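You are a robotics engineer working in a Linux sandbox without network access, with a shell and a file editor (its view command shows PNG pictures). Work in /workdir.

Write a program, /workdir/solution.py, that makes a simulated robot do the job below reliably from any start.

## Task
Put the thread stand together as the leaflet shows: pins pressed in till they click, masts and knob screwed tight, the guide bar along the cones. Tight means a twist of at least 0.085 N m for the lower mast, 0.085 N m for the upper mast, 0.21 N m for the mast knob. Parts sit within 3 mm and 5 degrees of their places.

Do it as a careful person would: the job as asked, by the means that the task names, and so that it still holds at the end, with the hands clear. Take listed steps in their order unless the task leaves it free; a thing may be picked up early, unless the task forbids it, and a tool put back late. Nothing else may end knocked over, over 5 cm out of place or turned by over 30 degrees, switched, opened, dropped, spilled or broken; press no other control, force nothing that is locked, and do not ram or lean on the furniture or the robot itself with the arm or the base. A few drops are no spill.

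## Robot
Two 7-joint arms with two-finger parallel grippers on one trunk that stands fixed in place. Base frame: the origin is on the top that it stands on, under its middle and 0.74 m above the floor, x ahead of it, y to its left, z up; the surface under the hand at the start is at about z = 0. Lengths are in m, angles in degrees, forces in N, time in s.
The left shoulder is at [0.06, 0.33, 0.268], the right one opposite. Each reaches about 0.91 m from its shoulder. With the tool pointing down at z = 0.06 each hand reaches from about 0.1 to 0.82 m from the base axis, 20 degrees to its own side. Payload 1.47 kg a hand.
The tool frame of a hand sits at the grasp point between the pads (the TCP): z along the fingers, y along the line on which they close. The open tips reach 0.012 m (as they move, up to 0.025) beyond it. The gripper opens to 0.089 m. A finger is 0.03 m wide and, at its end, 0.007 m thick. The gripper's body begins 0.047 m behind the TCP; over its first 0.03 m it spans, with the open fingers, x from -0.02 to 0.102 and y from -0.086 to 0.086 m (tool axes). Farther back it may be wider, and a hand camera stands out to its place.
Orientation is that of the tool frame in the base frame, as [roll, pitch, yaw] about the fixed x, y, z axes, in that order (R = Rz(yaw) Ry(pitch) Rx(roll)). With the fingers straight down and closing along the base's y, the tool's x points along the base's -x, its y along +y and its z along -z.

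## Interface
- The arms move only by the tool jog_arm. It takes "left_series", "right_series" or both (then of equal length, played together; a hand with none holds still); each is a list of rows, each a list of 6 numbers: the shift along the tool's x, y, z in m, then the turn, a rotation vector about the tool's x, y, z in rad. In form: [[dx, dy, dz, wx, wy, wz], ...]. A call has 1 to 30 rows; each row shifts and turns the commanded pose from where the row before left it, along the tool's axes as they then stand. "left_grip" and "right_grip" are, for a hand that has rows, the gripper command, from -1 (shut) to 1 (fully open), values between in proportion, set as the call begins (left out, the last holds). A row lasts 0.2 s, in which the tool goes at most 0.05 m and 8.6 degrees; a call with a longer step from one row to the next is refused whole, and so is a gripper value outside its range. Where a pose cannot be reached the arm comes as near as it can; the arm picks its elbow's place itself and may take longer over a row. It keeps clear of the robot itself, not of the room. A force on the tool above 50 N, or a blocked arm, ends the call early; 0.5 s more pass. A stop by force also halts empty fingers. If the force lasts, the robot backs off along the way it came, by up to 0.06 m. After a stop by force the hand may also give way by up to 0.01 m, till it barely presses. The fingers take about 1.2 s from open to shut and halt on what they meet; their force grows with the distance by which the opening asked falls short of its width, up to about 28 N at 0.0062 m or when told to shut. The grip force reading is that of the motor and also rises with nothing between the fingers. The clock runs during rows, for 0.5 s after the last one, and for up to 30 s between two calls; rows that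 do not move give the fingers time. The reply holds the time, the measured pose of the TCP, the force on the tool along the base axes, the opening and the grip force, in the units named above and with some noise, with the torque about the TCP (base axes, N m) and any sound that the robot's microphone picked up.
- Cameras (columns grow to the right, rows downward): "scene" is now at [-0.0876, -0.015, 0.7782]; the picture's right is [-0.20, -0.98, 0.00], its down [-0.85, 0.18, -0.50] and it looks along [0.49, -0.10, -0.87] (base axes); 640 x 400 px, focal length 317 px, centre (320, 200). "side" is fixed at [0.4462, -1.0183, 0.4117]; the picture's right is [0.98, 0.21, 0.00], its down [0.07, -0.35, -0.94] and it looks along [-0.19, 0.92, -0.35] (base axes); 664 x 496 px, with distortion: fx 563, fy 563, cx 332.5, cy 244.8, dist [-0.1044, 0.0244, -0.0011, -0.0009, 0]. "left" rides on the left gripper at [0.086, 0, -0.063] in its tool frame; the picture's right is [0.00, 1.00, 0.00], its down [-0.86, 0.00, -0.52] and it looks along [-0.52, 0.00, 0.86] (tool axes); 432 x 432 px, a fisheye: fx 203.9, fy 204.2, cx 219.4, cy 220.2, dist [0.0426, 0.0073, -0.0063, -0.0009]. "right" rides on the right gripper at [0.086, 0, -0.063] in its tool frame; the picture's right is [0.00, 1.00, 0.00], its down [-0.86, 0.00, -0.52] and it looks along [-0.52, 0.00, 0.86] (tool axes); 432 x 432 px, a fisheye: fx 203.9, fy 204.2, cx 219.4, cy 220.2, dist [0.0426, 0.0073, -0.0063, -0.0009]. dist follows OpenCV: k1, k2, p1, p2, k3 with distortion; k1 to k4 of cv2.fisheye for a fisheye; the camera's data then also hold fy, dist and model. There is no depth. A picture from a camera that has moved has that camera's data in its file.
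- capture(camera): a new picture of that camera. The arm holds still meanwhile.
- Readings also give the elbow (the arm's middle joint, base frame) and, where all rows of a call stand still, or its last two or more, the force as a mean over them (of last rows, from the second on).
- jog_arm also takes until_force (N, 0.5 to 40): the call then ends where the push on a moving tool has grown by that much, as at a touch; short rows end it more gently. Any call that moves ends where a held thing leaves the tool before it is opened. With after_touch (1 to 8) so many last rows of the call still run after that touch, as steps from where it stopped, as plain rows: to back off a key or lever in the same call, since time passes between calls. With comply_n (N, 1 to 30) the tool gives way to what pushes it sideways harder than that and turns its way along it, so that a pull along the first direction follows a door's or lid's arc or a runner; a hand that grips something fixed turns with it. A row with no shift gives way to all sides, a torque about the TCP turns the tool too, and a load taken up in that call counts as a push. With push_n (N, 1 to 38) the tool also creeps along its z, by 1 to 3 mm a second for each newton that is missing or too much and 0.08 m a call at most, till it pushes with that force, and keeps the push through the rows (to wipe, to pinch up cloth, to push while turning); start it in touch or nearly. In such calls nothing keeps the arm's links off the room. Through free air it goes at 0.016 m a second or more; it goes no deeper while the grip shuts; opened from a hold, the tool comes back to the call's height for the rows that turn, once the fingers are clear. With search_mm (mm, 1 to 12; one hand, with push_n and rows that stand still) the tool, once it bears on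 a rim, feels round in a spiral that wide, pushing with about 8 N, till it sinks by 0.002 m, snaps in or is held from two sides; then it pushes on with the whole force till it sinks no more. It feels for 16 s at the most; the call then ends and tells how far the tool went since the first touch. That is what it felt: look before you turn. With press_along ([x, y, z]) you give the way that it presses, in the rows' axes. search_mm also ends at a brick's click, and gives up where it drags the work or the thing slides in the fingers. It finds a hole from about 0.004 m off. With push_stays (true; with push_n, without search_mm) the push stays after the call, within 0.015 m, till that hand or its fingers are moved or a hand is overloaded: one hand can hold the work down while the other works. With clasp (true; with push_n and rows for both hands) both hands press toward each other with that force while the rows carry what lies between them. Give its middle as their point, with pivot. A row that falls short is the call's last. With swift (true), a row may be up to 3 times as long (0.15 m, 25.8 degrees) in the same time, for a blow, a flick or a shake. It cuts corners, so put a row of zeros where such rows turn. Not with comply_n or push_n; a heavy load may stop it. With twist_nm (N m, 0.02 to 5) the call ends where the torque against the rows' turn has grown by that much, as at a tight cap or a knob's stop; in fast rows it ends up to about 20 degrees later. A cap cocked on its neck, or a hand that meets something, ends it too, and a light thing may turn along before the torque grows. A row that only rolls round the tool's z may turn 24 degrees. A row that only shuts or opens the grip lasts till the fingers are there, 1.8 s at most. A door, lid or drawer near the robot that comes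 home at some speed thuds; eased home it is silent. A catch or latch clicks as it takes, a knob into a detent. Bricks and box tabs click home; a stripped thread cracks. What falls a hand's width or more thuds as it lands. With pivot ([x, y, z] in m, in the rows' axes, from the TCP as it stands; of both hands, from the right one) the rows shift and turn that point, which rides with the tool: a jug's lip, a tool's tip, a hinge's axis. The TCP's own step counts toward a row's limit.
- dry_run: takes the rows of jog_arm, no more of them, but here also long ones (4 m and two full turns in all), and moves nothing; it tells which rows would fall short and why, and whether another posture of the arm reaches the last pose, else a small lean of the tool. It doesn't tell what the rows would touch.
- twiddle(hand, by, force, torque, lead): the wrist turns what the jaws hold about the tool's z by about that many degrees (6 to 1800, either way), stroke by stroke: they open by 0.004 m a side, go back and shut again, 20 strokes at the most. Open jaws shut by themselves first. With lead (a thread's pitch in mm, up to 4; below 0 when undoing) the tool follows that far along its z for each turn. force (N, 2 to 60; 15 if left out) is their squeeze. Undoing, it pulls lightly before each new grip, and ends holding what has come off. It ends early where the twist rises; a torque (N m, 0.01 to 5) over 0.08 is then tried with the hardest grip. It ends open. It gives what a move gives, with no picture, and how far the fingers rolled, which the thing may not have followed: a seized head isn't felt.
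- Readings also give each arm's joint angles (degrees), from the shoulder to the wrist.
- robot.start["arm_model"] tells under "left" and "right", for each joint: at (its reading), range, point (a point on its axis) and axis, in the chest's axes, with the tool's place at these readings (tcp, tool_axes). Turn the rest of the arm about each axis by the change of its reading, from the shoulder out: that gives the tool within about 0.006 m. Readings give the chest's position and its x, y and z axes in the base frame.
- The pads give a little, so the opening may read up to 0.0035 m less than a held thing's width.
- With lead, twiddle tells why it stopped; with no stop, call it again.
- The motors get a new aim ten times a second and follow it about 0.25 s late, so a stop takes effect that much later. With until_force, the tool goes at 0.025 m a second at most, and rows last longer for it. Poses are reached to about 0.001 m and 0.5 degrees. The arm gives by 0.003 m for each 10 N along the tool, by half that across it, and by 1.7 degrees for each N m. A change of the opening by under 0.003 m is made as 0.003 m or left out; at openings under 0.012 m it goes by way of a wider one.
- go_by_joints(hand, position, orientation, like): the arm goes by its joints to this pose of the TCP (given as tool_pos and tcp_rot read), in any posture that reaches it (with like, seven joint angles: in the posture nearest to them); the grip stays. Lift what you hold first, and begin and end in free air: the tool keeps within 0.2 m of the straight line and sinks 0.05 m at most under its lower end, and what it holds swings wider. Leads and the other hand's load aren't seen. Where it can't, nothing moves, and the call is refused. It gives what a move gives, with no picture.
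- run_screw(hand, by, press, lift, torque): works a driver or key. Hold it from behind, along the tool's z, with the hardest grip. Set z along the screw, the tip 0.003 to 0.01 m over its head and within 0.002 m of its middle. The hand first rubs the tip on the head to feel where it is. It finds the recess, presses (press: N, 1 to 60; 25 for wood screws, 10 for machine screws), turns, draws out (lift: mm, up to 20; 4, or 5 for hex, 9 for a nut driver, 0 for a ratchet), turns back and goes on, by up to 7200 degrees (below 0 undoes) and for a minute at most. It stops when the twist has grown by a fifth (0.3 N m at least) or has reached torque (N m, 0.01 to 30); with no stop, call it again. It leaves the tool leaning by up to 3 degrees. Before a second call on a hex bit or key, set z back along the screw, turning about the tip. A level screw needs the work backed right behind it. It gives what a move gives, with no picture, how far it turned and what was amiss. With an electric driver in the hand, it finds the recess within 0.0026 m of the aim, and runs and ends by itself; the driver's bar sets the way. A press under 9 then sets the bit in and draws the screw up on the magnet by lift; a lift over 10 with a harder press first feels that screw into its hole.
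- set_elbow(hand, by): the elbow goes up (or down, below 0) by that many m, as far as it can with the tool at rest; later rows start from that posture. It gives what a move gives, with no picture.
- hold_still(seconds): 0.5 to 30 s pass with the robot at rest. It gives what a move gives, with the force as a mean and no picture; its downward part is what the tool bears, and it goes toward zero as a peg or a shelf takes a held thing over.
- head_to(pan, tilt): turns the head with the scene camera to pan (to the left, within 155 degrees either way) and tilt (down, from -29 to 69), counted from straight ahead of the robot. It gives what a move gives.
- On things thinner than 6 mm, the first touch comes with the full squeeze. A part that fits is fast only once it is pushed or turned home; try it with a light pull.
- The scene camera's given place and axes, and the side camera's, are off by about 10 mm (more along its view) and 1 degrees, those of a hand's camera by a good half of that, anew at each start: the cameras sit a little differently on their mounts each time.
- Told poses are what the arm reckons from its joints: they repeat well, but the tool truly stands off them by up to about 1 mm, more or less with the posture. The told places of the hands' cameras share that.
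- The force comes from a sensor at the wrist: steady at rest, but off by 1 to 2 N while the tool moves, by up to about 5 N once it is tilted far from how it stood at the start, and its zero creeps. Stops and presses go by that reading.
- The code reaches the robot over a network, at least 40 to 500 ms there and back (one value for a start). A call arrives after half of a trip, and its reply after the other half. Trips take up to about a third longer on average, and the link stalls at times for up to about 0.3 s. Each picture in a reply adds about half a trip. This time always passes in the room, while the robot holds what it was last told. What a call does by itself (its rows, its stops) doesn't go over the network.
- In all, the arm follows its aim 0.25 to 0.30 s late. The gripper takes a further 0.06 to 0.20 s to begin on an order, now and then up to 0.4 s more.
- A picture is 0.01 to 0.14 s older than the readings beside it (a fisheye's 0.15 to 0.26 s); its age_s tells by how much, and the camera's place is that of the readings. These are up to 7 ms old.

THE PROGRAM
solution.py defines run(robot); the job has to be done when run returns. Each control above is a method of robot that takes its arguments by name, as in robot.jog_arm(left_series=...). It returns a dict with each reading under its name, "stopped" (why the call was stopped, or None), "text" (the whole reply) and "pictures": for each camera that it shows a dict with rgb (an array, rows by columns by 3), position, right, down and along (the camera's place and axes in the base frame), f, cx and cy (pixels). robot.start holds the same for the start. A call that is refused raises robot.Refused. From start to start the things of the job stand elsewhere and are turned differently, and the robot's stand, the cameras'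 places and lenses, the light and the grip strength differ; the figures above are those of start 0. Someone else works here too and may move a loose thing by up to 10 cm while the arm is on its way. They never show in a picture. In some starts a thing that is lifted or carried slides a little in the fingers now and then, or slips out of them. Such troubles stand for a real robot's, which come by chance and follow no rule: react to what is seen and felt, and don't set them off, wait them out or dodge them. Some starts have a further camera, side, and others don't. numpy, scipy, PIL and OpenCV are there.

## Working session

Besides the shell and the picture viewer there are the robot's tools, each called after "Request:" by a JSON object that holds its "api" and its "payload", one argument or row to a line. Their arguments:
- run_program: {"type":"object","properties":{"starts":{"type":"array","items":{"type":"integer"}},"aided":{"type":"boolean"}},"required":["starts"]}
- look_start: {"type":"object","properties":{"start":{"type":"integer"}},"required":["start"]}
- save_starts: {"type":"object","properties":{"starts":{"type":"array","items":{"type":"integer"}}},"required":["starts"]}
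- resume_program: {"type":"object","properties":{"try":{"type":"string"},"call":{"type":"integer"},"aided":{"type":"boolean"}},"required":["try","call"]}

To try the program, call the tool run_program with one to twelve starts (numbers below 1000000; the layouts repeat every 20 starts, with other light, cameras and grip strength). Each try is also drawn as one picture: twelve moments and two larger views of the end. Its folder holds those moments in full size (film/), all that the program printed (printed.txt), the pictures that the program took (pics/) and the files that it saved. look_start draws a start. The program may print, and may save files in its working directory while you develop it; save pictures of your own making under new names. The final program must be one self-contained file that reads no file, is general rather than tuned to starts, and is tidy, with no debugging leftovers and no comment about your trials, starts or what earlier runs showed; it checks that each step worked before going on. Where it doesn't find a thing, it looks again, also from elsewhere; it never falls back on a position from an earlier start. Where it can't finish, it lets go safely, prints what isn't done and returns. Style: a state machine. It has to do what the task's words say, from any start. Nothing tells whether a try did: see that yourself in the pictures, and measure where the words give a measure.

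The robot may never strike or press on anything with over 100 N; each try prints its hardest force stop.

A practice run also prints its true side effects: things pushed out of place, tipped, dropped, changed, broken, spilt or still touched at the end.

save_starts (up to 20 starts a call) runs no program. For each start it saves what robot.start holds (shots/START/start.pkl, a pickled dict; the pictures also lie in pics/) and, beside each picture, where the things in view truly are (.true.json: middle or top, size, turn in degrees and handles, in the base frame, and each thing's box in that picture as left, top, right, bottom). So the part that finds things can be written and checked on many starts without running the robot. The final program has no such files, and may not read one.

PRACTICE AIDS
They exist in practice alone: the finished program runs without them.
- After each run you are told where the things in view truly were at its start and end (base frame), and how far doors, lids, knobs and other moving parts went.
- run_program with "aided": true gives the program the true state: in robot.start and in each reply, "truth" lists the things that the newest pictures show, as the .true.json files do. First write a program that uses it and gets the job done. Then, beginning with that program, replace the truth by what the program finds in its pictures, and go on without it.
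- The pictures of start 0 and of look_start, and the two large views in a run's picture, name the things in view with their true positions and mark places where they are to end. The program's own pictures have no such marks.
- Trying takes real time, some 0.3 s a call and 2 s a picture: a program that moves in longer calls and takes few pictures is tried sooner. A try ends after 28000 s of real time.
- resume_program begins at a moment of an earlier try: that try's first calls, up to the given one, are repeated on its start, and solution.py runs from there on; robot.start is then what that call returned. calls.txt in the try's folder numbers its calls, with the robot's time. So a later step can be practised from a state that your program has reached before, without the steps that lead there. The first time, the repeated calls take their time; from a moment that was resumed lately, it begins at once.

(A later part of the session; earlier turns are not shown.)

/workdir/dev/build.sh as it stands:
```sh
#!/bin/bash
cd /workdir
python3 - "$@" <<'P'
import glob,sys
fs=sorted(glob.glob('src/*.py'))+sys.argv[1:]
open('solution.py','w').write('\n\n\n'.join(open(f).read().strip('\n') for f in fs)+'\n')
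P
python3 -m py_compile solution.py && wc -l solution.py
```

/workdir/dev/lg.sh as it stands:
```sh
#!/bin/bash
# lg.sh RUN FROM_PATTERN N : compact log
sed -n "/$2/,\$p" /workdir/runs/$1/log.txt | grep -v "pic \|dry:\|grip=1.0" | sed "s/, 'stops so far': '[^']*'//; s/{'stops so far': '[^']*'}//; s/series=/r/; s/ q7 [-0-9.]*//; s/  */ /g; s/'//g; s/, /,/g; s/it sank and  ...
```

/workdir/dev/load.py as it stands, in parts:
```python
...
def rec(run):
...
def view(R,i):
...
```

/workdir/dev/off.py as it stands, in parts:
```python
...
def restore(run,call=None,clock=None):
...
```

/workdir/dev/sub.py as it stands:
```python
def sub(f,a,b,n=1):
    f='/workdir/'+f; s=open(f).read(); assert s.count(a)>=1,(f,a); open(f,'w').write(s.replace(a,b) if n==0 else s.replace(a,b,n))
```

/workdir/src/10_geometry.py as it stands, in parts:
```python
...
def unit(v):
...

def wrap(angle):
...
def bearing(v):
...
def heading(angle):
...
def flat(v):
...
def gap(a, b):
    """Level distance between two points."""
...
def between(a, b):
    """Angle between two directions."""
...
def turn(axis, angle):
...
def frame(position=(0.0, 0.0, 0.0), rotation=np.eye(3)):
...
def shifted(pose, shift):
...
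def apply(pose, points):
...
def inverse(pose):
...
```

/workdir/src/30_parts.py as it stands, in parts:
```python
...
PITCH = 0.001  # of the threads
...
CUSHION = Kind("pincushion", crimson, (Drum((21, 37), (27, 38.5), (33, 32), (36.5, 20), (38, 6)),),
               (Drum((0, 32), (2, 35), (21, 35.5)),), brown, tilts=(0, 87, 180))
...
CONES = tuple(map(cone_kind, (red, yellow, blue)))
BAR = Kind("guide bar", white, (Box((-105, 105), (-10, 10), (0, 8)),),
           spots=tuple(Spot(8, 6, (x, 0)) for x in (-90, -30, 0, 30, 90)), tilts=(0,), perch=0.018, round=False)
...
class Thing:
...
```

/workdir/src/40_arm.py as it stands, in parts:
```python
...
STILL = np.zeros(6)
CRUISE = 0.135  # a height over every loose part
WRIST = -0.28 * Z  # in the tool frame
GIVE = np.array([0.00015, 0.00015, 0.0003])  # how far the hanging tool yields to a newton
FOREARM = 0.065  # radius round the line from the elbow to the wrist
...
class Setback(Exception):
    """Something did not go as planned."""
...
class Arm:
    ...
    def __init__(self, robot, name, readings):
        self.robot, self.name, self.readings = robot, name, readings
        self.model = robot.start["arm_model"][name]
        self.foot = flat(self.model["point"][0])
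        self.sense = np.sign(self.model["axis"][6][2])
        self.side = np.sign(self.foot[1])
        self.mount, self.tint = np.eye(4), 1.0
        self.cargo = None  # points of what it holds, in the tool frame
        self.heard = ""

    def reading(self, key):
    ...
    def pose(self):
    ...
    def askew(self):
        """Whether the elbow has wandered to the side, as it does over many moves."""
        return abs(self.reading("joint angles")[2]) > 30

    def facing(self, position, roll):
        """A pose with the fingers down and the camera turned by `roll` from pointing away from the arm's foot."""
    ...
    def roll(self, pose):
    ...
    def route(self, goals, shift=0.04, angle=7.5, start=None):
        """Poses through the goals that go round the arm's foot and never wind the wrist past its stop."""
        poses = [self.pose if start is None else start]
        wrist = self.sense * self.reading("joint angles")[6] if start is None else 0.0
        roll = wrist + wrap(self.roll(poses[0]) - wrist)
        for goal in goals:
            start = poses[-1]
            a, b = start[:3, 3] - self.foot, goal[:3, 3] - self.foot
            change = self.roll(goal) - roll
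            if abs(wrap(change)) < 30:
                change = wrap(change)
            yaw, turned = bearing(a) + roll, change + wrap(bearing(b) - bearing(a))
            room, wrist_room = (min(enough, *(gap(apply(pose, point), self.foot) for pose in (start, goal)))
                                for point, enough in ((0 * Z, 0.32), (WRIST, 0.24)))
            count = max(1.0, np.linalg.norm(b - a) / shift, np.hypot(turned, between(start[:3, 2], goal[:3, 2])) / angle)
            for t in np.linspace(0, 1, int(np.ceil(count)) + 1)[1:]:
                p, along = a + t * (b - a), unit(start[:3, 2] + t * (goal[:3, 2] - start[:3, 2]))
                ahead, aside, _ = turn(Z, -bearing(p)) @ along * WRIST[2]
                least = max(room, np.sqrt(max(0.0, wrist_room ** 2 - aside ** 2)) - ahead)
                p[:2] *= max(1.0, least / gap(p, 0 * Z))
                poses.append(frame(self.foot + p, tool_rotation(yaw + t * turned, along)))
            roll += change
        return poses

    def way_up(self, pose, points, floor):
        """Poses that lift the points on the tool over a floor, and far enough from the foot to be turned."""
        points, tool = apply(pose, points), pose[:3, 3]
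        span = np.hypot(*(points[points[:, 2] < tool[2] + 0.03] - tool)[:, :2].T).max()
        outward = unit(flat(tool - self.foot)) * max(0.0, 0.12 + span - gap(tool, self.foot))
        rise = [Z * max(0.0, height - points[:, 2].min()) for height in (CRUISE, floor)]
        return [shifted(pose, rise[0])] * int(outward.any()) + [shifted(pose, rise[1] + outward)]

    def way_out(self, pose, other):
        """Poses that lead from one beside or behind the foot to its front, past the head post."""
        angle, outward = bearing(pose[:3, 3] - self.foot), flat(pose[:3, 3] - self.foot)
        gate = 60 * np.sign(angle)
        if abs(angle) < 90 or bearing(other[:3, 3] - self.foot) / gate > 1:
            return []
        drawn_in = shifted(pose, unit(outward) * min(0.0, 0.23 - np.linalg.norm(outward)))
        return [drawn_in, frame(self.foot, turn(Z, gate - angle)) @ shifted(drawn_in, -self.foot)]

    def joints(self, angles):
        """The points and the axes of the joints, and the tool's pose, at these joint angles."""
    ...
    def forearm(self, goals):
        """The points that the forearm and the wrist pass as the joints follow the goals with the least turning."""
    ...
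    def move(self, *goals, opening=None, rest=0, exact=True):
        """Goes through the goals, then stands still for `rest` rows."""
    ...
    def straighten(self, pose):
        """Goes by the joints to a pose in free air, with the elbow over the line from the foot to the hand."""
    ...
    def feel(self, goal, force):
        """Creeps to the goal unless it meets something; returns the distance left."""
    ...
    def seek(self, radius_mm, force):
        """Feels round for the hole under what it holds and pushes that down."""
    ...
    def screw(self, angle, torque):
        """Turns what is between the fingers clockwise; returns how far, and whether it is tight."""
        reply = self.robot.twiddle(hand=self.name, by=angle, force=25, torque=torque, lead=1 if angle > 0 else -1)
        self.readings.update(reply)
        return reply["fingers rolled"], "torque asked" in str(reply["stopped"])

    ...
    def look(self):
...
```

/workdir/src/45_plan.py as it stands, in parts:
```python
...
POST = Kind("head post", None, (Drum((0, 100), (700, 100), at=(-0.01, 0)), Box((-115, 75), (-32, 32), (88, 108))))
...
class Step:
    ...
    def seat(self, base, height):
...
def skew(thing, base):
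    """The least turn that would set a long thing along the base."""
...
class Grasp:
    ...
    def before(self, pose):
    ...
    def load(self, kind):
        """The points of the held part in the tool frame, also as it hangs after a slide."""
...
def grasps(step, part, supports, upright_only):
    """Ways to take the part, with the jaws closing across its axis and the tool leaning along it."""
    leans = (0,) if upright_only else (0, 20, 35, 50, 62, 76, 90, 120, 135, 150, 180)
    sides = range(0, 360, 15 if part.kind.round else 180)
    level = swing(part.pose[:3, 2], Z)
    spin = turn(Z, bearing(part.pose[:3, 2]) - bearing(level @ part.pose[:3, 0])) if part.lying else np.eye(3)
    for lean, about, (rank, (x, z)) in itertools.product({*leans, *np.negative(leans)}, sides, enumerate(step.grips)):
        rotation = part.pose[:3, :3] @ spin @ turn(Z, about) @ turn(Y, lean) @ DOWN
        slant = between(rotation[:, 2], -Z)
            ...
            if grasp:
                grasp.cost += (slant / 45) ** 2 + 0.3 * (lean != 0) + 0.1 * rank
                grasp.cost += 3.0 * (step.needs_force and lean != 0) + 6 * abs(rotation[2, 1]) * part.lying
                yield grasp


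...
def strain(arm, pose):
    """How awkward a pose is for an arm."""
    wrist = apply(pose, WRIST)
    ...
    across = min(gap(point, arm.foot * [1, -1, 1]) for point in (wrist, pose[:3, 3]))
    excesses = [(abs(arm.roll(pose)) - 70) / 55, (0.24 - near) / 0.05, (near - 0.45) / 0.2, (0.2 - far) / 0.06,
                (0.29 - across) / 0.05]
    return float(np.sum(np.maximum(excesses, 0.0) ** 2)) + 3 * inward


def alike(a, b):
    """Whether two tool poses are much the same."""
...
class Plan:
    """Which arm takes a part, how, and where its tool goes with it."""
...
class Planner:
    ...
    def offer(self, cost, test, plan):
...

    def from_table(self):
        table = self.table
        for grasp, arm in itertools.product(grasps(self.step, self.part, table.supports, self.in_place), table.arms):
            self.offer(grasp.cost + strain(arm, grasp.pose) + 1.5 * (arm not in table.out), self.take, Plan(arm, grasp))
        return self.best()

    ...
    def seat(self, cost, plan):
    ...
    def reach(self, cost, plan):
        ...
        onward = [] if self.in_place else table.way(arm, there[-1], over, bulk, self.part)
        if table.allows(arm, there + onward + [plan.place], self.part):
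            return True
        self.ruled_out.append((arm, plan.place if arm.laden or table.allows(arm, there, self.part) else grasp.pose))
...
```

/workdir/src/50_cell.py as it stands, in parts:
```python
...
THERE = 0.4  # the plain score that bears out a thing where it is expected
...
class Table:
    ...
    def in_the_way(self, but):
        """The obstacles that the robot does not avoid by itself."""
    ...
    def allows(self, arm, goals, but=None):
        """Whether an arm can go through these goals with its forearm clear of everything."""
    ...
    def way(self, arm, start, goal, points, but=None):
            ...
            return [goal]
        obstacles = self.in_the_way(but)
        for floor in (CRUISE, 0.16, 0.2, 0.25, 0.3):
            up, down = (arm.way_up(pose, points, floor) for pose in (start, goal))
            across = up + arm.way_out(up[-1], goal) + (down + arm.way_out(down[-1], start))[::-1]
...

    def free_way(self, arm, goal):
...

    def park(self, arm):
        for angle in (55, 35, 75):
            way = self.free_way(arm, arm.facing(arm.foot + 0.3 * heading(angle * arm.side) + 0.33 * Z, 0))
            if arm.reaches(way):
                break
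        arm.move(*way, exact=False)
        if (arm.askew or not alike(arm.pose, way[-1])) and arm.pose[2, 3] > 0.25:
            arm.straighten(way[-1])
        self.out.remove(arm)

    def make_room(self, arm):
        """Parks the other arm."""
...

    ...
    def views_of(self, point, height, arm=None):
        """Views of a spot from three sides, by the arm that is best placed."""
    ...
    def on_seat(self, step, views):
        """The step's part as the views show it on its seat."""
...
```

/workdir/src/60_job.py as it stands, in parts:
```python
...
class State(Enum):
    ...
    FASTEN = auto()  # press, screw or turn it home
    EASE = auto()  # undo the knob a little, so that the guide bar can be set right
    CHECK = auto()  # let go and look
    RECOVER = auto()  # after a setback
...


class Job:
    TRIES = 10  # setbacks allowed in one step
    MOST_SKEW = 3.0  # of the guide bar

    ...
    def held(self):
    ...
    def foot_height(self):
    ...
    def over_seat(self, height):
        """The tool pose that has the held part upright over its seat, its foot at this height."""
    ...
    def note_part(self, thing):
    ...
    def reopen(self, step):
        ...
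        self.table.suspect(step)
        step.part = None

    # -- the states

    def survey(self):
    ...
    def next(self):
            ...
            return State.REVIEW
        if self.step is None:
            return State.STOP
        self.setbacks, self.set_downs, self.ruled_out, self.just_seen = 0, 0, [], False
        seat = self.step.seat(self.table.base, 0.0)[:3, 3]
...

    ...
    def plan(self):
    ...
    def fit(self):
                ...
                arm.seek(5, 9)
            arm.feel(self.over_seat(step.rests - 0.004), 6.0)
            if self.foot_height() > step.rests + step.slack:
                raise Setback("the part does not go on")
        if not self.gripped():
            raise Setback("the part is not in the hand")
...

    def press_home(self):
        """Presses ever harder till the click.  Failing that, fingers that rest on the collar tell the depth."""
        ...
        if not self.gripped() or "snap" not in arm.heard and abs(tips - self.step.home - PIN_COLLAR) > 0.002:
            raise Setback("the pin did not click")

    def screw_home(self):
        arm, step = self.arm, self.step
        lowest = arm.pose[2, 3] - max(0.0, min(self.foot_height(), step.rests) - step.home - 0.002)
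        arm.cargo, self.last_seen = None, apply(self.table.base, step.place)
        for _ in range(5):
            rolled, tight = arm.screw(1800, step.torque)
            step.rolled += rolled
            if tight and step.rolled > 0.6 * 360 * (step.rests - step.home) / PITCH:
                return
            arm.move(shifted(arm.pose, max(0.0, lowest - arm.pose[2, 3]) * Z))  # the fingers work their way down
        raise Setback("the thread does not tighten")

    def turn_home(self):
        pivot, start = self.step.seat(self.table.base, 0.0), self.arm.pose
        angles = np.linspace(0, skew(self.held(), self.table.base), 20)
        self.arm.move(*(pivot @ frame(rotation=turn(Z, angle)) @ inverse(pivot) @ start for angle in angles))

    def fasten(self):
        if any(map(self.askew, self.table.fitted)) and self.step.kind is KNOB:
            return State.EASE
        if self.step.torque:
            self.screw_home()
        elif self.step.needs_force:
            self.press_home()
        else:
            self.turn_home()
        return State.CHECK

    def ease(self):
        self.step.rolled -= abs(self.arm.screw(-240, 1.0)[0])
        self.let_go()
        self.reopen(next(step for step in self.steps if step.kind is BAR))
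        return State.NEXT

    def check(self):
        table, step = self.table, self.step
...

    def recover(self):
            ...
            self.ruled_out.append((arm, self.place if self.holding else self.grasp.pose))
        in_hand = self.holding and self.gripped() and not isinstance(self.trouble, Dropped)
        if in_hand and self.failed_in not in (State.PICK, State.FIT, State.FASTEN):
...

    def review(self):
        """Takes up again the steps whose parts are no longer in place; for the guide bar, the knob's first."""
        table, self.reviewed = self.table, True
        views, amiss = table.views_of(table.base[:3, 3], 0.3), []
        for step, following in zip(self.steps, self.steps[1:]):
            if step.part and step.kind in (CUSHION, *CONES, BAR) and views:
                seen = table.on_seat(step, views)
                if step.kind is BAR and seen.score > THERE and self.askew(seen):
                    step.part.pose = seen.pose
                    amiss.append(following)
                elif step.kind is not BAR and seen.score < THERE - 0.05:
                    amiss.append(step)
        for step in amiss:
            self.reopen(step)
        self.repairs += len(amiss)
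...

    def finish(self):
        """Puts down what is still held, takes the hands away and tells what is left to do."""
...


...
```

```bash
cd /workdir && sed -n "/FIND knob/,\$p" runs/026_start17/log.txt | grep -v "pic \|RECOVER\|FIND \|PLAN \|PICK " | sed 's/row [0-9, ]* (//; s/F \[[^]]*\]//' | cut -c1-170 | head -36; echo; dev/lg.sh 026_start8 "PLAN red cone" 42 170 | grep -v "RECOVER\|FIND \|PLAN \|PICK "
```

```text
1156.0   found knob 0.64 at [245.0, -272.6, 18.5] tilt 0 ERR [-0.0, 0.4, -0.5] truetilt 0
1162.0   plan right lean 0 slant 0 roll 29->29 w 29.9 cost 0.11 cpu 0.5
1167.6     jog r series=19 grip=0.08 -> [245.7, -271.9, 81.5]  w 0.0476 q7 -37.1  
1167.6    fit: knob 0.66 at [244.7, -272.9, 18.5] tilt 0 ERR [-0.3, 0.1, -0.5] truetilt 0 moved [-0.3, -0.3, -0.0] 
1167.6    fit: knob 0.66 at [244.7, -272.9, 18.5] tilt 0 ERR [-0.3, 0.1, -0.5] truetilt 0 moved [-0.2, -0.1, 0.0] 
1170.2   SETBACK the right arm fell short
1171.0     jog r series=1 grip=0.08 -> [245.7, -271.9, 76.6]  w 0.0476 q7 -43.4  
1184.8   found knob 0.66 at [244.6, -272.4, 18.5] tilt 0 ERR [-0.4, 0.6, -0.5] truetilt 0
1190.8   plan right lean 0 slant 0 roll 58->44 w 29.9 cost 0.11 cpu 0.5
1197.2     jog r series=23 grip=0.08 -> [245.3, -272.3, 81.3]  w 0.0476 q7 -67.4  
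1197.2    fit: knob 0.66 at [244.7, -273.1, 18.5] tilt 0 ERR [-0.3, -0.1, -0.5] truetilt 0 moved [0.1, -0.7, -0.0] 
1197.2    fit: knob 0.66 at [244.7, -273.0, 18.5] tilt 0 ERR [-0.3, -0.0, -0.5] truetilt 0 moved [0.1, -0.3, 0.0] 
1199.8   SETBACK the right arm fell short
1200.6     jog r series=1 grip=0.08 -> [245.4, -272.3, 76.4]  w 0.0476 q7 -73.0  
1213.6   found knob 0.67 at [244.7, -272.4, 18.5] tilt 0 ERR [-0.3, 0.6, -0.5] truetilt 0
1219.7   plan right lean 0 slant 0 roll -3->14 w 29.9 cost 0.11 cpu 0.5
1225.1     jog r series=15 grip=0.08 -> [243.5, -272.3, 82.2]  w 0.0471 q7 -13.6  
1225.1    fit: knob 0.63 at [244.0, -272.5, 18.5] tilt 0 ERR [-1.0, 0.5, -0.5] truetilt 0 moved [-0.7, -0.2, -0.0] 
1225.1    fit: knob 0.63 at [244.0, -272.5, 18.5] tilt 0 ERR [-1.0, 0.5, -0.5] truetilt 0 moved [-0.4, -0.1, 0.0] 
1226.2   SETBACK the right arm fell short
1227.0     jog r series=1 grip=0.08 -> [243.6, -272.3, 82.3]  w 0.0471 q7 -13.6  
1241.4   found knob 0.69 at [244.6, -272.5, 18.5] tilt 0 ERR [-0.4, 0.5, -0.5] truetilt 0
1241.4   plan right lean 0 slant 0 roll -32->-31 w 29.9 cost 0.17 cpu 0.4
1250.8     jog r series=23 grip=0.08 -> [244.5, -272.9, 82.5]  w 0.0483 q7 15.3  
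1250.8    fit: knob 0.59 at [244.4, -272.3, 18.5] tilt 0 ERR [-0.6, 0.7, -0.5] truetilt 0 moved [-0.2, 0.3, -0.0] 
1250.8    fit: knob 0.58 at [244.4, -272.3, 18.5] tilt 0 ERR [-0.6, 0.7, -0.5] truetilt 0 moved [-0.1, 0.1, -0.0] 
1251.9   SETBACK the right arm fell short
1252.7     jog r series=1 grip=0.08 -> [244.4, -273.1, 81.4]  w 0.0483 q7 15.3  
1266.5   found knob 0.66 at [244.8, -272.5, 18.5] tilt 0 ERR [-0.2, 0.5, -0.5] truetilt 0
1266.5   plan right lean 0 slant 0 roll -62->-61 w 29.9 cost 0.17 cpu 0.4
1276.9     jog r series=27 grip=0.08 -> [244.6, -272.8, 82.9]  w 0.0483 q7 44.8  
1276.9    fit: knob 0.42 at [244.8, -272.1, 18.5] tilt 0 ERR [-0.2, 0.9, -0.5] truetilt 0 moved [-0.0, 0.4, -0.0] 
1276.9    fit: knob 0.42 at [244.8, -272.1, 18.5] tilt 0 ERR [-0.2, 0.9, -0.5] truetilt 0 moved [-0.0, 0.2, 0.0] 
1279.6   SETBACK the right arm fell short
1280.4     jog r series=1 grip=0.08 -> [244.9, -272.8, 79.8]  w 0.0483 q7 44.8  
1293.4   found knob 0.69 at [244.9, -272.4, 18.5] tilt 0 ERR [-0.1, 0.6, -0.5] truetilt 0

 875.2 plan right lean 90 slant 5 roll 18->-44 w 49.2 cost 0.31 cpu 0.8
 881.4 jog r r20 grip=0.51 -> [654.1,-243.5,98.6] F [-0.8,0.0,0.8] w 0.0668 
 881.4 fit: red cone 0.94 at [641.8,-250.1,24.7] tilt 95 ERR [0.8,0.9,2.7] truetilt 95 moved [0.9,0.5,0.0] 
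 881.4 fit: red cone 0.94 at [641.4,-250.3,24.1] tilt 95 ERR [0.4,0.7,2.1] truetilt 95 moved [0.3,0.1,0.0] 
 886.4 jog r force=6.0 r14 -> [649.0,-246.7,26.9] F [-0.8,0.2,0.7] w 0.0668 
 888.5 jog r r1 grip=-1.0 -> [649.4,-246.1,26.9] F [-0.6,0.0,0.7] w 0.0456 
 890.7 jog r force=10.0 r7 -> [648.8,-246.2,41.9] F [-0.7,0.0,-0.5] w 0.0456 foot 43.8
 890.7 CARRY red cone call 616
 898.5 fit: red cone 0.59 at [203.4,-95.8,184.0] tilt 1 ERR [-2.6,-0.8,1.0] truetilt 0 moved [-0.2,-0.3,0.2] 
 898.5 FIT red cone call 619
 902.6 jog r force=3.0 r14 -> [200.8,-95.9,142.2] F [-0.3,-0.3,-0.1] w 0.0456 foot 84.8
 904.7 jog r force=6.0 r16 -> [200.6,-95.8,116.4] F [-0.4,0.0,0.1] w 0.0456 {stopped: row 7 (right): touch} foot 59.0
 904.7 SETBACK the part does not go on
 906.9 jog r force=10.0 r7 -> [200.4,-95.5,131.6] F [-0.3,-0.1,-0.1] w 0.0456 foot 74.2
 906.9 LOCATE red cone call 622
 906.9 base [280.0,-146.0] 123.79
 906.9 CARRY red cone call 649
 914.3 SETBACK the right arm fell short
 914.3 ASIDE plan right lean 91 slant 5 roll 18->70 w 49.2 cost 0.31 cpu 0.2
 914.3 SET_DOWN red cone call 651
 923.4 fit: red cone 0.61 at [316.0,-555.5,63.3] tilt 96 ERR [2.0,0.5,2.3] truetilt 96 moved [0.8,0.7,0.1] 
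 927.1 jog r force=3.0 r12 -> [321.4,-552.2,27.8] F [-0.6,0.4,0.8] w 0.0456 {stopped: row 12 (right): touch} foot 29.7
 928.5 jog r r1 grip=0.51 -> [321.4,-552.2,27.8] F [-0.4,0.3,0.7] w 0.0676 foot 29.7
 942.6 found red cone 0.74 at [313.2,-557.2,24.0] tilt 96 ERR [0.2,-0.2,2.0] truetilt 95
 955.4 GBJ [-152.1,66.1,136.8,127.0,-40.7,106.9,47.9] -> [-55.0,-35.0,0.0,131.4,0.0,83.6,0.0]
 955.4 go_ r position=3 like=7 orientation=3 -> [232.1,-575.4,329.7] F [-0.6,0.0,0.5] w 0.0884 
 955.4 plan right lean 50 slant 46 roll -110->-9 w 49.8 cost 1.57 cpu 0.7
 961.3 jog r r19 grip=0.54 -> [371.7,-522.9,81.6] F [-0.5,0.1,0.3] w 0.0684 
 961.3 fit: red cone 0.96 at [313.7,-556.6,24.0] tilt 96 ERR [0.7,0.4,2.0] truetilt 95 moved [0.5,0.5,0.0] 
 961.3 fit: red cone 0.95 at [313.7,-556.6,24.4] tilt 95 ERR [0.7,0.4,2.4] truetilt 95 moved [0.3,0.4,0.0] 
 966.3 jog r force=6.0 r14 -> [325.7,-550.2,29.2] F [-0.5,0.2,0.3] w 0.0684 
 968.4 jog r r1 grip=-1.0 -> [325.6,-550.1,29.1] F [-0.4,0.2,0.4] w 0.0468 
 970.6 jog r force=10.0 r7 -> [326.1,-549.9,44.3] F [-0.4,0.2,-0.7] w 0.0468 foot 44.0
 970.6 CARRY red cone call 676
```

```bash
cd /workdir && python3 - <<'E'
import pickle
for n,a,b in ((17,1100,1200),(17,1225,1230),(17,1290,1330)):
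    R=pickle.load(open(f'/workdir/runs/026_start{n}/rec.pkl','rb'))
    for c,l,r in R['joints']:
        if a<c<b: print(n,c,r)
print(R['start']['arm_model']['right']['range'])
E
sed -n "/^1293.4 /,\$p" runs/026_start17/log.txt | grep -v "pic \|fit:" | cut -c1-200| head -12
```

```text
17 1101.4 [33.6, -5.2, 25.8, 129.8, 2.7, 54.2, 13.5]
17 1103.0 [33.2, -10.6, 24.6, 119.3, 4.6, 69.7, 11.8]
17 1107.7 [26.3, -16.1, 34.1, 118.7, 9.4, 74.8, 91.8]
17 1112.1 [38.4, -14.2, 23.7, 118.5, 6.0, 74.7, -5.3]
17 1116.6 [48.7, -13.4, 14.7, 118.6, 3.4, 74.4, -103.1]
17 1122.5 [39.3, -41.4, 21.2, 175.1, 2.4, 61.1, -37.3]
17 1124.3 [38.3, -38.3, 21.4, 177.9, 2.0, 54.7, -37.3]
17 1126.7 [35.9, -32.9, 22.5, 180.0, 0.5, 47.5, -35.9]
17 1128.1 [35.9, -32.9, 22.5, 180.1, 0.5, 47.4, -35.9]
17 1130.1 [37.4, -37.9, 21.3, 179.4, 1.3, 53.0, -37.1]
17 1134.1 [36.7, 8.0, 30.1, 97.7, -11.4, 94.3, -20.6]
17 1138.0 [36.5, 9.1, 29.9, 104.6, -12.1, 86.5, -19.3]
17 1140.1 [36.7, 9.9, 30.0, 105.2, -12.8, 85.7, -19.1]
17 1141.3 [36.7, 9.9, 30.0, 105.2, -12.8, 85.7, -19.0]
17 1142.7 [38.1, 11.7, 30.6, 96.0, -13.1, 93.5, -18.8]
17 1147.1 [26.1, -59.1, -8.4, 170.2, -7.6, 68.8, -92.8]
17 1151.5 [2.3, -59.7, 14.5, 169.4, 13.2, 70.2, -12.0]
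17 1156.0 [-20.2, -69.4, 34.7, 168.3, 32.8, 78.9, 69.3]
17 1162.0 [-38.6, -35.6, -11.7, 131.1, -6.9, 84.2, 7.5]
17 1167.6 [9.3, -50.0, 13.0, 180.9, 13.2, 49.1, -37.1]
17 1168.6 [3.1, -50.1, 23.1, 180.9, 23.3, 49.2, -43.4]
17 1169.4 [3.1, -50.1, 23.0, 181.0, 23.3, 49.2, -43.4]
17 1170.2 [3.1, -50.1, 23.0, 181.0, 23.3, 49.2, -43.4]
17 1171.0 [3.1, -50.1, 23.0, 181.0, 23.3, 49.2, -43.4]
17 1172.4 [1.4, -59.4, 19.6, 176.0, 18.9, 63.2, -43.1]
17 1175.9 [15.5, -59.3, 1.7, 170.3, 1.5, 68.7, -101.5]
17 1180.3 [-7.9, -63.1, 24.5, 169.3, 22.5, 72.8, -20.2]
17 1184.8 [-30.6, -76.0, 41.4, 166.8, 40.2, 86.1, 60.6]
17 1190.8 [-52.9, -34.9, -1.5, 131.3, -1.0, 83.7, 1.0]
17 1197.2 [8.2, -50.4, 14.8, 181.0, 14.8, 49.4, -67.4]
17 1198.2 [2.7, -50.3, 23.8, 180.9, 23.9, 49.4, -73.0]
17 1199.0 [2.8, -50.4, 23.7, 181.0, 23.8, 49.4, -73.0]
17 1199.8 [2.8, -50.4, 23.7, 181.0, 23.8, 49.4, -73.0]
17 1225.1 [1.2, -52.4, 24.9, 180.4, 25.1, 52.5, -13.6]
17 1226.2 [1.2, -52.4, 24.9, 180.3, 25.1, 52.5, -13.6]
17 1227.0 [1.2, -52.4, 24.9, 180.3, 25.1, 52.5, -13.6]
17 1228.4 [-1.6, -60.9, 22.0, 175.0, 21.2, 65.9, -14.1]
17 1293.4 [35.1, -61.0, -17.4, 169.7, -16.1, 70.9, -85.4]
17 1299.2 [29.4, -51.1, -18.8, 180.8, -19.1, 50.4, -76.7]
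17 1300.3 [41.5, -49.3, -40.6, 180.8, -40.8, 48.7, -64.4]
17 1303.0 [59.7, -58.3, -69.1, 178.6, -68.3, 58.8, -48.2]
17 1304.4 [59.8, -58.1, -68.9, 178.7, -68.4, 58.6, -48.0]
17 1306.4 [57.8, -62.5, -63.7, 178.8, -63.4, 63.0, -49.8]
17 1310.7 [100.9, -12.0, -37.6, 116.1, -7.7, 73.4, -67.9]
17 1314.1 [99.8, -10.0, -37.8, 121.9, -6.8, 66.2, -68.8]
17 1315.3 [99.7, -9.6, -37.6, 121.6, -6.7, 66.5, -68.9]
[[-175.0, 175.0], [-116.0, 118.0], [-175.0, 175.0], [-3.0, 181.0], [-175.0, 175.0], [-95.0, 178.0], [-175.0, 175.0]]
1293.4   found knob 0.69 at [244.9, -272.4, 18.5] tilt 0 ERR [-0.1, 0.6, -0.5] truetilt 0
1293.4 PLAN knob call 560
1293.4   plan right lean 0 slant 0 roll 89->74 w 29.9 cost 0.17 cpu 0.4
1293.4 PICK knob call 561
1299.2     jog r series=7 grip=0.08 -> [244.9, -271.8, 81.8] F [0.0, 1.4, 0.3] w 0.0483 q7 -76.7  
1303.0     jog r force=6.0 series=8 -> [245.1, -273.4, 38.1] F [0.0, 1.4, 0.1] w 0.0483 q7 -48.2  
1304.4     jog r series=1 grip=-1.0 -> [245.3, -272.8, 38.1] F [0.1, 1.2, -0.1] w 0.0299 q7 -48.0  
1306.4     jog r force=10.0 series=7 -> [244.5, -273.0, 52.7] F [-0.1, 1.0, -0.3] w 0.0299 q7 -49.8  foot 22.6
1306.4 CARRY knob call 567
1310.7 FIT knob call 569
1314.1     jog r force=3.0 series=14 -> [278.5, 43.1, 249.0] F [0.2, 1.2, 0.1] w 0.0299 q7 -68.8 {'stopped': 'row 13 (right): touch'} foot 219.4
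1315.3     jog r force=6.0 series=3 -> [278.4, 43.8, 249.0] F [0.1, 0.8, 0.1] w 0.0299 q7 -68.9 {'stopped': 'row 3 (right): touch'} foot 219.4
```

```bash
cd /workdir && python3 - <<'E'
import pickle,glob,numpy as np,re
for f in sorted(glob.glob('/workdir/runs/02[356]_*/rec.pkl')):
    R=pickle.load(open(f,'rb')); rg=np.array(R['start']['arm_model']['right']['range'])
    L=[(float(l[:6]),l[7:].split(' call')[0]) for l in open(f.replace('rec.pkl','log.txt')) if re.match(r' *[0-9.]+ [A-Z]{3,}',l)]
    seen=[]
    for c,l,r in R['joints']:
        for nm,q in (('l',l),('r',r)):
            q=np.array(q); hit=np.nonzero(np.minimum(q-rg[:,0],rg[:,1]-q)<2)[0]
            if len(hit):
                st=[s for t,s in L if t<c][-1]; k=f'{nm}q{hit+1} {st}'
                if k not in seen: seen.append(k)
    print(f.split('/')[-2],'; '.join(seen)[:300])
E
```

```text
023_start0 rq[4] PICK lower mast
023_start11 lq[4] PICK pincushion; lq[4] RECOVER pincushion; rq[4] PICK guide bar
023_start15 rq[4] FIT right pin; rq[4] FASTEN right pin; rq[4] CHECK right pin
023_start2 
023_start3 lq[4] PICK right holder; rq[4] PICK guide bar
023_start4 rq[4] PICK guide bar
023_start7 rq[4] FIT right pin; rq[4] FASTEN right pin; rq[4] RECOVER right pin; lq[4] PICK right holder
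023_start8 lq[4] PICK right pin; lq[1] FIND right holder
025_start0 rq[4] PICK lower mast; rq[7] FASTEN lower mast; rq[4] CARRY yellow cone; rq[7] FIT blue cone; rq[7] CHECK blue cone; rq[4] PICK knob; rq[7] FASTEN knob
025_start1 rq[4] CARRY right pin; rq[4] FIT right pin; rq[4] RECOVER right pin; rq[4] FASTEN right pin; rq[4] CHECK right pin; rq[4] PICK lower mast; rq[7] FIT blue cone; rq[7] CHECK blue cone; rq[4] PICK guide bar; rq[4] PICK knob
025_start15 rq[4] FIT right pin; rq[4] FASTEN right pin; rq[4] CHECK right pin; rq[7] FASTEN lower mast
025_start19 lq[4] PICK right pin; lq[4] PICK middle holder; lq[1] FIT middle holder; lq[1] CHECK middle holder; rq[7] FASTEN lower mast
025_start5 lq[4] PICK right holder; rq[7] FASTEN lower mast; rq[7] FASTEN upper mast; rq[4] PICK guide bar; rq[7] FASTEN knob
025_start8 lq[4] PICK right pin
026_start0 rq[4] PICK lower mast; rq[7] FASTEN lower mast; rq[7] FIT blue cone; rq[7] CHECK blue cone; rq[4] PICK upper mast; rq[4] PICK knob; rq[7] FASTEN knob; rq[7] RECOVER knob
026_start12 rq[4] FIT right pin; rq[4] FASTEN right pin; rq[4] CHECK right pin; lq[4] PICK right holder; rq[7] FASTEN lower mast
026_start17 lq[4] PICK pincushion; rq[4] PICK upper mast; rq[4] PICK guide bar; rq[4] PICK knob; rq[4] RECOVER knob
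026_start6 rq[4] CARRY right pin; rq[4] FIT right pin; rq[4] FASTEN right pin; rq[4] CHECK right pin; rq[7] FASTEN lower mast
026_start8 lq[4] PICK right pin; rq[7] FASTEN lower mast; rq[7] FIT red cone; rq[7] RECOVER red cone
026_start9 lq[4] PICK right holder; lq[4] PICK pincushion; rq[7] FASTEN knob
```

```bash
cd /workdir && cat > /tmp/a.py <<'E'
exec(open('dev/off.py').read())
D=[]
for run in ('026_start17','026_start6','026_start9','025_start1','026_start0','026_start8'):
    job,R=restore(run,clock=200)
    for c,l,r in R['joints'][::2]:
        for arm,q in zip(job.table.arms,(r,l)):
            if q[3]>135:
                pts,ax,tool=arm.joints(np.array(q)); w=apply(tool,WRIST)
                D.append((q[3],np.linalg.norm(w-pts[1]),gap(w,arm.foot),np.linalg.norm(pts[4]-pts[1]),between(tool[:3,2],-Z),abs(q[4]),w[2],gap(tool[:3,3],arm.foot)))
print(apply(inverse(tool),pts[4:]),pts[1])
D=np.array(D)
for lo in (140,150,160,165,170,175,178,180):
    m=(D[:,0]>=lo)&(D[:,0]<lo+3)&(D[:,4]<40)
    print(lo,m.sum(),np.percentile(D[m,1],[0,10,50,90,100])*1000,np.percentile(D[m,2],[0,10,50,90,100])*1000,np.median(D[m,3])*1000)
t=time.time(); arm.forearm([arm.facing(np.array([.3,0,.1]),90)]); print(time.time()-t,len(arm.route([arm.facing(np.array([.3,0,.1]),90)])))
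E
python3 /tmp/a.py
```

```text
[[-0.08 -0.   -0.25]
 [-0.08 -0.   -0.25]
 [ 0.    0.   -0.15]] [ 0.06 -0.33  0.27]
140 64 [384.26 403.34 411.47 420.35 423.61] [229.24 289.41 326.77 403.78 411.36] 338.8117938136292
150 33 [338.08 356.34 363.22 370.62 373.37] [200.24 264.06 324.93 357.55 362.84] 286.0235625602729
160 19 [298.07 301.14 315.65 322.95 323.34] [221.25 233.31 271.27 292.33 301.37] 239.49058863724153
165 34 [266.78 270.92 284.73 292.57 294.28] [199.67 235.88 269.66 277.57 281.66] 208.9706282731455
170 23 [237.07 251.87 257.37 263.65 266.41] [175.37 200.3  246.51 255.19 259.11] 182.0526810027833
175 27 [231.74 234.19 237.48 242.81 244.91] [193.68 194.5  229.25 236.21 239.81] 159.75613663968647
178 34 [186.16 194.74 214.21 225.29 228.65] [167.01 176.66 193.71 217.88 222.99] 137.2222580539857
180 32 [180.29 187.27 203.69 215.43 221.4 ] [167.39 173.76 189.94 194.4  218.89] 134.73115658285977
0.012531042098999023 17
```

```bash
cd /workdir && for f in runs/0{19,20,21,22,23,25,26}_*/log.txt; do awk -v f=$(basename $(dirname $f)) '/^ *[0-9.]+ [A-Z][A-Z]/{st=$2" "$3" "$4} /mm=5 n=9/{print f, st, "before", prev, "->", $NF, substr($0,index($0,"stopped")+24,40); w=1; next} w{print "      next", $NF; w=0} /does not go on/{print f, st, "NOT ON", prev} {prev=$NF}' $f; done 2>/dev/null | cut -c1-150; cat runs/0{19,20,21,22,23,25,26}_*/log.txt | grep -c " FIT [a-z]* cone"
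```

```text
023_start0 FIT lower mast before 33.9 -> 23.9 : it sank and bears again, or is held fr
      next 23.9
023_start11 FIT pincushion call before 25.1 -> 21.2  it sank and bears again, or is held fro
      next 21.4
023_start15 FIT knob call before 222.8 -> 219.4 : it sank and bears again, or is held fr
      next 219.4
023_start2 FIT upper mast before 137.6 -> 124.9 =9 along=3 series=5 -> [358.8, -95.0, 18
      next 124.9
023_start2 FIT knob call before 222.5 -> 218.8 : it sank and bears again, or is held fr
      next 218.6
023_start3 FIT lower mast before 61.9 -> 61.7 : it sank and bears again, or is held fr
      next 61.7
023_start7 FIT right holder before 92.9 -> 23.0 =9 along=3 series=5 -> [236.6, -217.7, 6
      next 23.1
023_start7 FIT lower mast before 27.8 -> 27.7 : it sank and bears again, or is held fr
      next 27.7
023_start7 FIT knob call before 221.8 -> 219.5 : it sank and bears again, or is held fr
      next 219.5
025_start0 FIT guide bar before 218.5 -> 190.7 : it sank and bears again, or is held fr
      next 201.3
025_start15 FIT right holder before 93.4 -> 89.1 =9 along=3 series=5 -> [280.5, -275.5, 1
      next 89.5
025_start15 FIT right holder NOT ON 89.5
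025_start15 FIT right holder before 95.0 -> 83.7  it sank and bears again, or is held fro
      next 83.8
025_start15 FIT right holder NOT ON 83.8
025_start15 FIT right holder NOT ON 83.7
025_start15 FIT pincushion call before 22.2 -> 21.5 =9 along=3 series=5 -> [344.0, -258.7, 5
      next 21.2
025_start15 FIT upper mast before 131.9 -> 126.8 =9 along=3 series=5 -> [335.6, -180.9, 1
      next 126.8
025_start19 FIT pincushion call before 24.9 -> 20.8  it sank and bears again, or is held fro
      next 20.9
026_start0 FIT pincushion call before 24.6 -> 21.0 : it sank and bears again, or is held fr
      next 19.7
026_start0 FIT lower mast before 33.9 -> 23.8 : it sank and bears again, or is held fr
      next 23.8
026_start8 FIT red cone NOT ON 59.0
53
```

```bash
cd /workdir
cat > /tmp/e.py <<'E'
exec(open('dev/sub.py').read())
P='src/45_plan.py'; C='src/50_cell.py'; J='src/60_job.py'; A='src/40_arm.py'
s=open(A).read(); i=s.index('    def way_up('); j=s.index('    def way_out(')
s=s[:i]+'''    def way_up(self, pose, points, floor, room):
        """Poses that lift the points on the tool over a floor, and take the tool this far from the foot at least."""
        lowest, outward = apply(pose, points)[:, 2].min(), flat(pose[:3, 3] - self.foot)
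        low, high = (shifted(pose, Z * max(0.0, height - lowest)) for height in (CRUISE, floor))
        return [low, shifted(high, room * unit(outward) - outward)] if np.linalg.norm(outward) < room else [high]

'''+s[j:]; open(A,'w').write(s)
sub(A,'''((0 * Z, 0.32), (WRIST, 0.24)))''','''((0 * Z, SWING), (WRIST, 0.24)))''')
sub(A,'''CRUISE = 0.135  # a height over every loose part
''','''CRUISE = 0.135  # a height over every loose part
SWING = 0.32  # a distance from its foot at which the arm is clear of whatever it turns
''')
sub(A,'''        """Whether the elbow has wandered to the side, as it does over many moves."""
        return abs(self.reading("joint angles")[2]) > 30
''','''        """Whether the elbow or the wrist has wandered to the side, as they do over many moves."""
        angles = np.abs(self.reading("joint angles"))
        return angles[2] > 30 or angles[4] > 60
''')
sub(C,'''        obstacles = self.in_the_way(but)
        for floor''','''        obstacles, room = self.in_the_way(but), SWING if but and but.kind is BAR else 0.0
        for floor''')
sub(C,'''arm.way_up(pose, points, floor) for''','''arm.way_up(pose, points, floor, room) for''')
s=open(C).read(); i=s.index('    def park('); j=s.index('    def make_room(')
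s=s[:i]+'''    def park(self, arm):
        spots = [arm.facing(arm.foot + 0.3 * heading(angle * arm.side) + 0.33 * Z, 0) for angle in (55, 35, 75)]
        straight_up = [shifted(arm.pose, max(0.0, 0.38 - arm.pose[2, 3]) * Z)]
        arm.move(*next(filter(arm.reaches, (self.free_way(arm, spot) for spot in spots)), straight_up), exact=False)
        if (arm.askew or not any(alike(arm.pose, spot) for spot in spots)) and arm.pose[2, 3] > 0.25:
            arm.straighten(spots[0])
        self.out.remove(arm)

'''+s[j:]; open(C,'w').write(s)
sub(P,'''    excesses = [(abs(arm.roll(pose)) - 70) / 55, (0.24 - near) / 0.05, (near - 0.45) / 0.2, (0.2 - far) / 0.06,
                (0.29 - across) / 0.05]
''','''    stretch = np.linalg.norm(wrist - arm.shoulder)
    excesses = [(abs(arm.roll(pose)) - 70) / 55, (0.24 - near) / 0.05, (near - 0.45) / 0.2, (0.2 - far) / 0.06,
                (0.29 - across) / 0.05, (0.232 - stretch) / 0.016, (0.19 - gap(wrist, POST.middle)) / 0.04]
''')
sub(A,'''        self.foot = flat(self.model["point"][0])
''','''        self.shoulder = np.add(self.model["point"][0], readings["chest position"])
        self.foot = flat(self.shoulder)
''')
sub(P,'''                grasp.cost += (slant / 45) ** 2 + 0.3 * (lean != 0) + 0.1 * rank
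''','''                grasp.cost += (slant / 45) ** 2 + 0.3 * (lean != 0) + rank * (1.0 if step.torque and not lean else 0.1)
''')
sub(P,'''        if table.allows(arm, there + onward + [plan.place], self.part):
''','''        away = grasp.before(plan.place)
        if table.allows(arm, there + onward + [plan.place, away, shifted(away, 0.08 * Z)], self.part):
''')
sub(J,'''    EASE = auto()  # undo the knob a little, so that the guide bar can be set right
''','')
s=open(J).read(); i=s.index('    def screw_home('); j=s.index('    def check(')
s=s[:i]+'''    def screw_home(self):
        """Screws in short spells, between which the fingers, having worked their way down, are raised again."""
        arm, step, bar = self.arm, self.step, self.steps[-2]
        level = step.home + step.grips[0][1] / 1000 + 0.011
        arm.cargo, self.last_seen = None, apply(self.table.base, step.place)
        for _ in range(10):
            rolled, tight = arm.screw(750, step.torque)
            step.rolled += rolled
            if tight and step.rolled > 0.6 * 360 * (step.rests - step.home) / PITCH:
                return State.CHECK
            raised = shifted(arm.pose, max(0.0, level - arm.pose[2, 3]) * Z)
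            if bar.part:  # it can be set right only while the knob is loose
                arm.move(self.grasp.before(raised), rest=2)
                seen = self.table.on_seat(bar, [arm.look()])
                if seen.score > THERE and self.askew(seen):
                    self.note_part(Thing(step.kind, step.seat(self.table.base, step.home)))
                    self.reopen(bar)
                    return State.NEXT
            arm.move(raised)
        raise Setback("the thread does not tighten")

    def turn_home(self):
        pivot, start = self.step.seat(self.table.base, 0.0), self.arm.pose
        angles = np.linspace(0, skew(self.held(), self.table.base), 20)
        self.arm.move(*(pivot @ frame(rotation=turn(Z, angle)) @ inverse(pivot) @ start for angle in angles))
        return State.CHECK

    def fasten(self):
        if self.step.torque:
            return self.screw_home()
        return self.press_home() if self.step.needs_force else self.turn_home()

'''+s[j:]; open(J,'w').write(s)
sub(J,'''            raise Setback("the pin did not click")
''','''            raise Setback("the pin did not click")
        return State.CHECK
''')
sub(A,'''torque=torque, lead=1 if angle > 0 else -1)''','''torque=torque, lead=PITCH * 1000)''')
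sub(J,'''            arm.feel(self.over_seat(step.rests - 0.004), 6.0)
''','''            arm.feel(self.over_seat(step.rests - 0.004), 6.0)
            if step.rests + step.slack < self.foot_height() < entered - 0.005:
                arm.seek(5, 9)
''')
sub(J,'''        in_hand = self.holding and''','''        if self.failed_in is State.PLAN:  # the arms' postures may be to blame
            self.ruled_out, self.table.out = [], list(self.table.arms)
        in_hand = self.holding and''')
s=open(J).read(); i=s.index('    def review('); j=s.index('    def finish(')
s=s[:i]+'''    def review(self):
        """Takes up again the steps whose parts are no longer in place."""
        table, self.reviewed = self.table, True
        views = table.views_of(table.base[:3, 3], 0.3)
        for step in [step for step in self.steps if step.part and step.kind in (CUSHION, *CONES, BAR) and views]:
            seen = table.on_seat(step, views)
            if step.kind is not BAR and seen.score < THERE - 0.05:
                self.reopen(step)
            elif seen.score > THERE and abs(skew(seen, table.base)) > 5:
                step.part, self.trouble = None, "it is clamped askew"
                return State.STOP
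        return State.NEXT

'''+s[j:]; open(J,'w').write(s)
sub(J,'''        step.part = None

    # -- the states''','''        step.part = None
        self.repairs += 1

    # -- the states''')
sub(J,'''        if self.step is None:
            return State.STOP
''','''        if self.step is None or self.repairs > self.REPAIRS:
            self.trouble = "parts keep leaving their places"
            return State.STOP
''')
sub(J,'''    MOST_SKEW =''','''    REPAIRS = 5  # times that a step may be taken up again
    MOST_SKEW =''')
E
python3 /tmp/e.py && dev/build.sh dev/spy.py && cat > /tmp/a.py <<'E'
exec(open('dev/off.py').read())
for run in ('026_start9','026_start17','026_start8','025_start1','025_start19','025_start5','023_start3','023_start11'):
    job,_=restore(run,clock=300); R=rec(run)
    for i,p in enumerate(R['pics']):
        if p['state']=='check' and p['step']=='knob':
            job.table.base=p['base']; s=job.table.on_seat(job.steps[-2],[view(R,i)])
            t={t['name']:t for t in p['truth']}; k=[k for k in t['guide bar'] if 'turn' in k or 'yaw' in k][0]
            print(run,i,'%.2f skew %.1f'%(s.score,skew(s,p['base'])),'true %.1f'%(wrap(2*(bearing(p['base'][:3,0])-t['guide bar'][k]))/2))
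E
python3 /tmp/a.py; python3 dev/plans.py 026_start6 576 3; python3 dev/plans.py 026_start17 1150 2;  python3 dev/plans.py 026_start6 200 3; python3 -c "
exec(open('dev/load.py').read()); print(POST.middle)"
```

```text
2056 solution.py
026_start9 66 0.70 skew -29.8 true -30.0
026_start9 80 0.70 skew -21.2 true -22.0
026_start9 94 0.68 skew -22.2 true -23.0
026_start9 108 0.68 skew -22.7 true -23.0
026_start9 122 0.72 skew -18.9 true -20.0
026_start17 131 0.77 skew 0.5 true 0.1
026_start8 100 0.89 skew -0.2 true -0.2
025_start1 79 0.75 skew 23.9 true 22.9
025_start19 63 0.79 skew 25.6 true 26.5
025_start19 94 0.70 skew 24.7 true 24.5
025_start5 77 0.85 skew -39.8 true -39.5
023_start3 80 0.77 skew 1.1 true 1.3
023_start11 80 0.73 skew -0.8 true -0.2
part yellow cone [ 0.43 -0.64  0.02] top bearing -56 tilt 96 base [ 0.26 -0.15] 88
seat    6.0 ok 0 right lean  90 slant  6->90 roll  -16-> -40 strain 0.2->1.3 crowd 0.0->0.1 at [ 0.22 -0.15]
seat    6.4 ok 1 right lean  76 slant 20->76 roll  -16->  52 strain 1.1->0.1 crowd 0.0->1.6 at [ 0.23 -0.16]
seat    6.9 ok 1 right lean  62 slant 34->62 roll  -16->  52 strain 2.2->1.2 crowd 0.0->0.5 at [ 0.23 -0.16]
lying  12.6 ok 1 right lean  90 slant  6-> 5 roll  -16->  53 strain 0.2->0.1 crowd 0.0->0.0 at [0.24 0.09]
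lying  12.8 ok 1 right lean  90 slant  6-> 5 roll  -16->  24 strain 0.2->0.1 crowd 0.0->0.0 at [0.25 0.1 ]
lying  12.8 ok 1 right lean  90 slant  6-> 5 roll  -16->  83 strain 0.2->0.1 crowd 0.0->0.0 at [0.24 0.09]
up     12.9 ok 1 right lean  62 slant 34->62 roll  -16->  55 strain 2.5->0.0 crowd 0.0->0.2 at [0.25 0.08]
up     13.1 ok 1 right lean  62 slant 34->62 roll  -16->  85 strain 2.5->0.2 crowd 0.0->0.0 at [0.25 0.08]
up     14.4 ok 1 right lean  62 slant 34->62 roll  -16->  55 strain 2.2->0.0 crowd 0.0->2.1 at [0.25 0.08]
part knob [ 0.24 -0.27  0.02] top bearing -75 tilt 0 base [0.23 0.04] 89
seat    4.1 ok 1 right lean  20 slant 20->20 roll   43->  44 strain 0.0->0.4 crowd 0.0->0.0 at [0.28 0.05]
seat    4.2 ok 1 right lean  20 slant 20->20 roll   28->  29 strain 0.0->0.4 crowd 0.0->0.0 at [0.28 0.05]
up      9.0 ok 1 right lean  20 slant 20->20 roll   -1->   2 strain 0.0->0.0 crowd 0.0->0.0 at [ 0.35 -0.18]
up      9.0 ok 1 right lean  20 slant 20->20 roll  -31-> -27 strain 0.0->0.0 crowd 0.0->0.0 at [ 0.35 -0.18]
part pin [0.36 0.18 0.05] top bearing 150 tilt 0 base [ 0.26 -0.15] 88
seat    1.8 ok 1 left  lean   0 slant  0-> 0 roll  -34-> -36 strain 0.0->1.0 crowd 0.8->0.0 at [ 0.23 -0.15]
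seat    1.8 ok 1 left  lean   0 slant  0-> 0 roll   -4->  -6 strain 0.0->1.0 crowd 0.8->0.0 at [ 0.23 -0.15]
seat    1.8 ok 1 left  lean   0 slant  0-> 0 roll   56->  54 strain 0.0->1.0 crowd 0.8->0.0 at [ 0.23 -0.15]
[-0.02  0.    0.35]
```

```bash
cd /workdir && cat > /tmp/e.py <<'E'
exec(open('dev/sub.py').read())
P='src/45_plan.py'
sub(P,'''        for grasp, arm in itertools.product(grasps(self.step, self.part, table.supports, self.in_place), table.arms):
            self.offer(grasp.cost + strain(arm, grasp.pose) + 1.5 * (arm not in table.out), self.take, Plan(arm, grasp))
''','''        over_seat = step.seat(table.base, step.rests + 0.04)[:3, 3]
        regrasp = 3.0 + min(strain(arm, arm.facing(over_seat, 0)) for arm in table.arms)  # to fasten it from above
        for grasp, arm in itertools.product(grasps(step, self.part, table.supports, self.in_place), table.arms):
            cost = grasp.cost + regrasp * (step.needs_force and grasp.lean > 10) + 1.5 * (arm not in table.out)
            self.offer(cost + strain(arm, grasp.pose), self.take, Plan(arm, grasp))
''')
sub(P,'''    def from_table(self):
        table = self.table
''','''    def from_table(self):
        table, step = self.table, self.step
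''')
sub(P,'''                grasp.cost += 3.0 * (step.needs_force and lean != 0) + 6 * abs(rotation[2, 1]) * part.lying
''','''                grasp.cost += 6 * abs(rotation[2, 1]) * part.lying
''')
E
python3 /tmp/e.py && dev/build.sh dev/spy.py && python3 dev/plans.py 026_start6 235 2; free -m | head -2
```

```text
2059 solution.py
part pin [0.36 0.11 0.05] top bearing 80 tilt 0 base [ 0.26 -0.15] 88
seat    5.9 ok 1 right lean   0 slant  0-> 0 roll   34->  29 strain 0.2->4.9 crowd 0.8->0.0 at [ 0.22 -0.24]
seat    5.9 ok 1 right lean   0 slant  0-> 0 roll    4->  -1 strain 0.2->4.9 crowd 0.8->0.0 at [ 0.22 -0.24]
               total        used        free      shared  buff/cache   available
Mem:            3984         304        3373          13         540        3680
```

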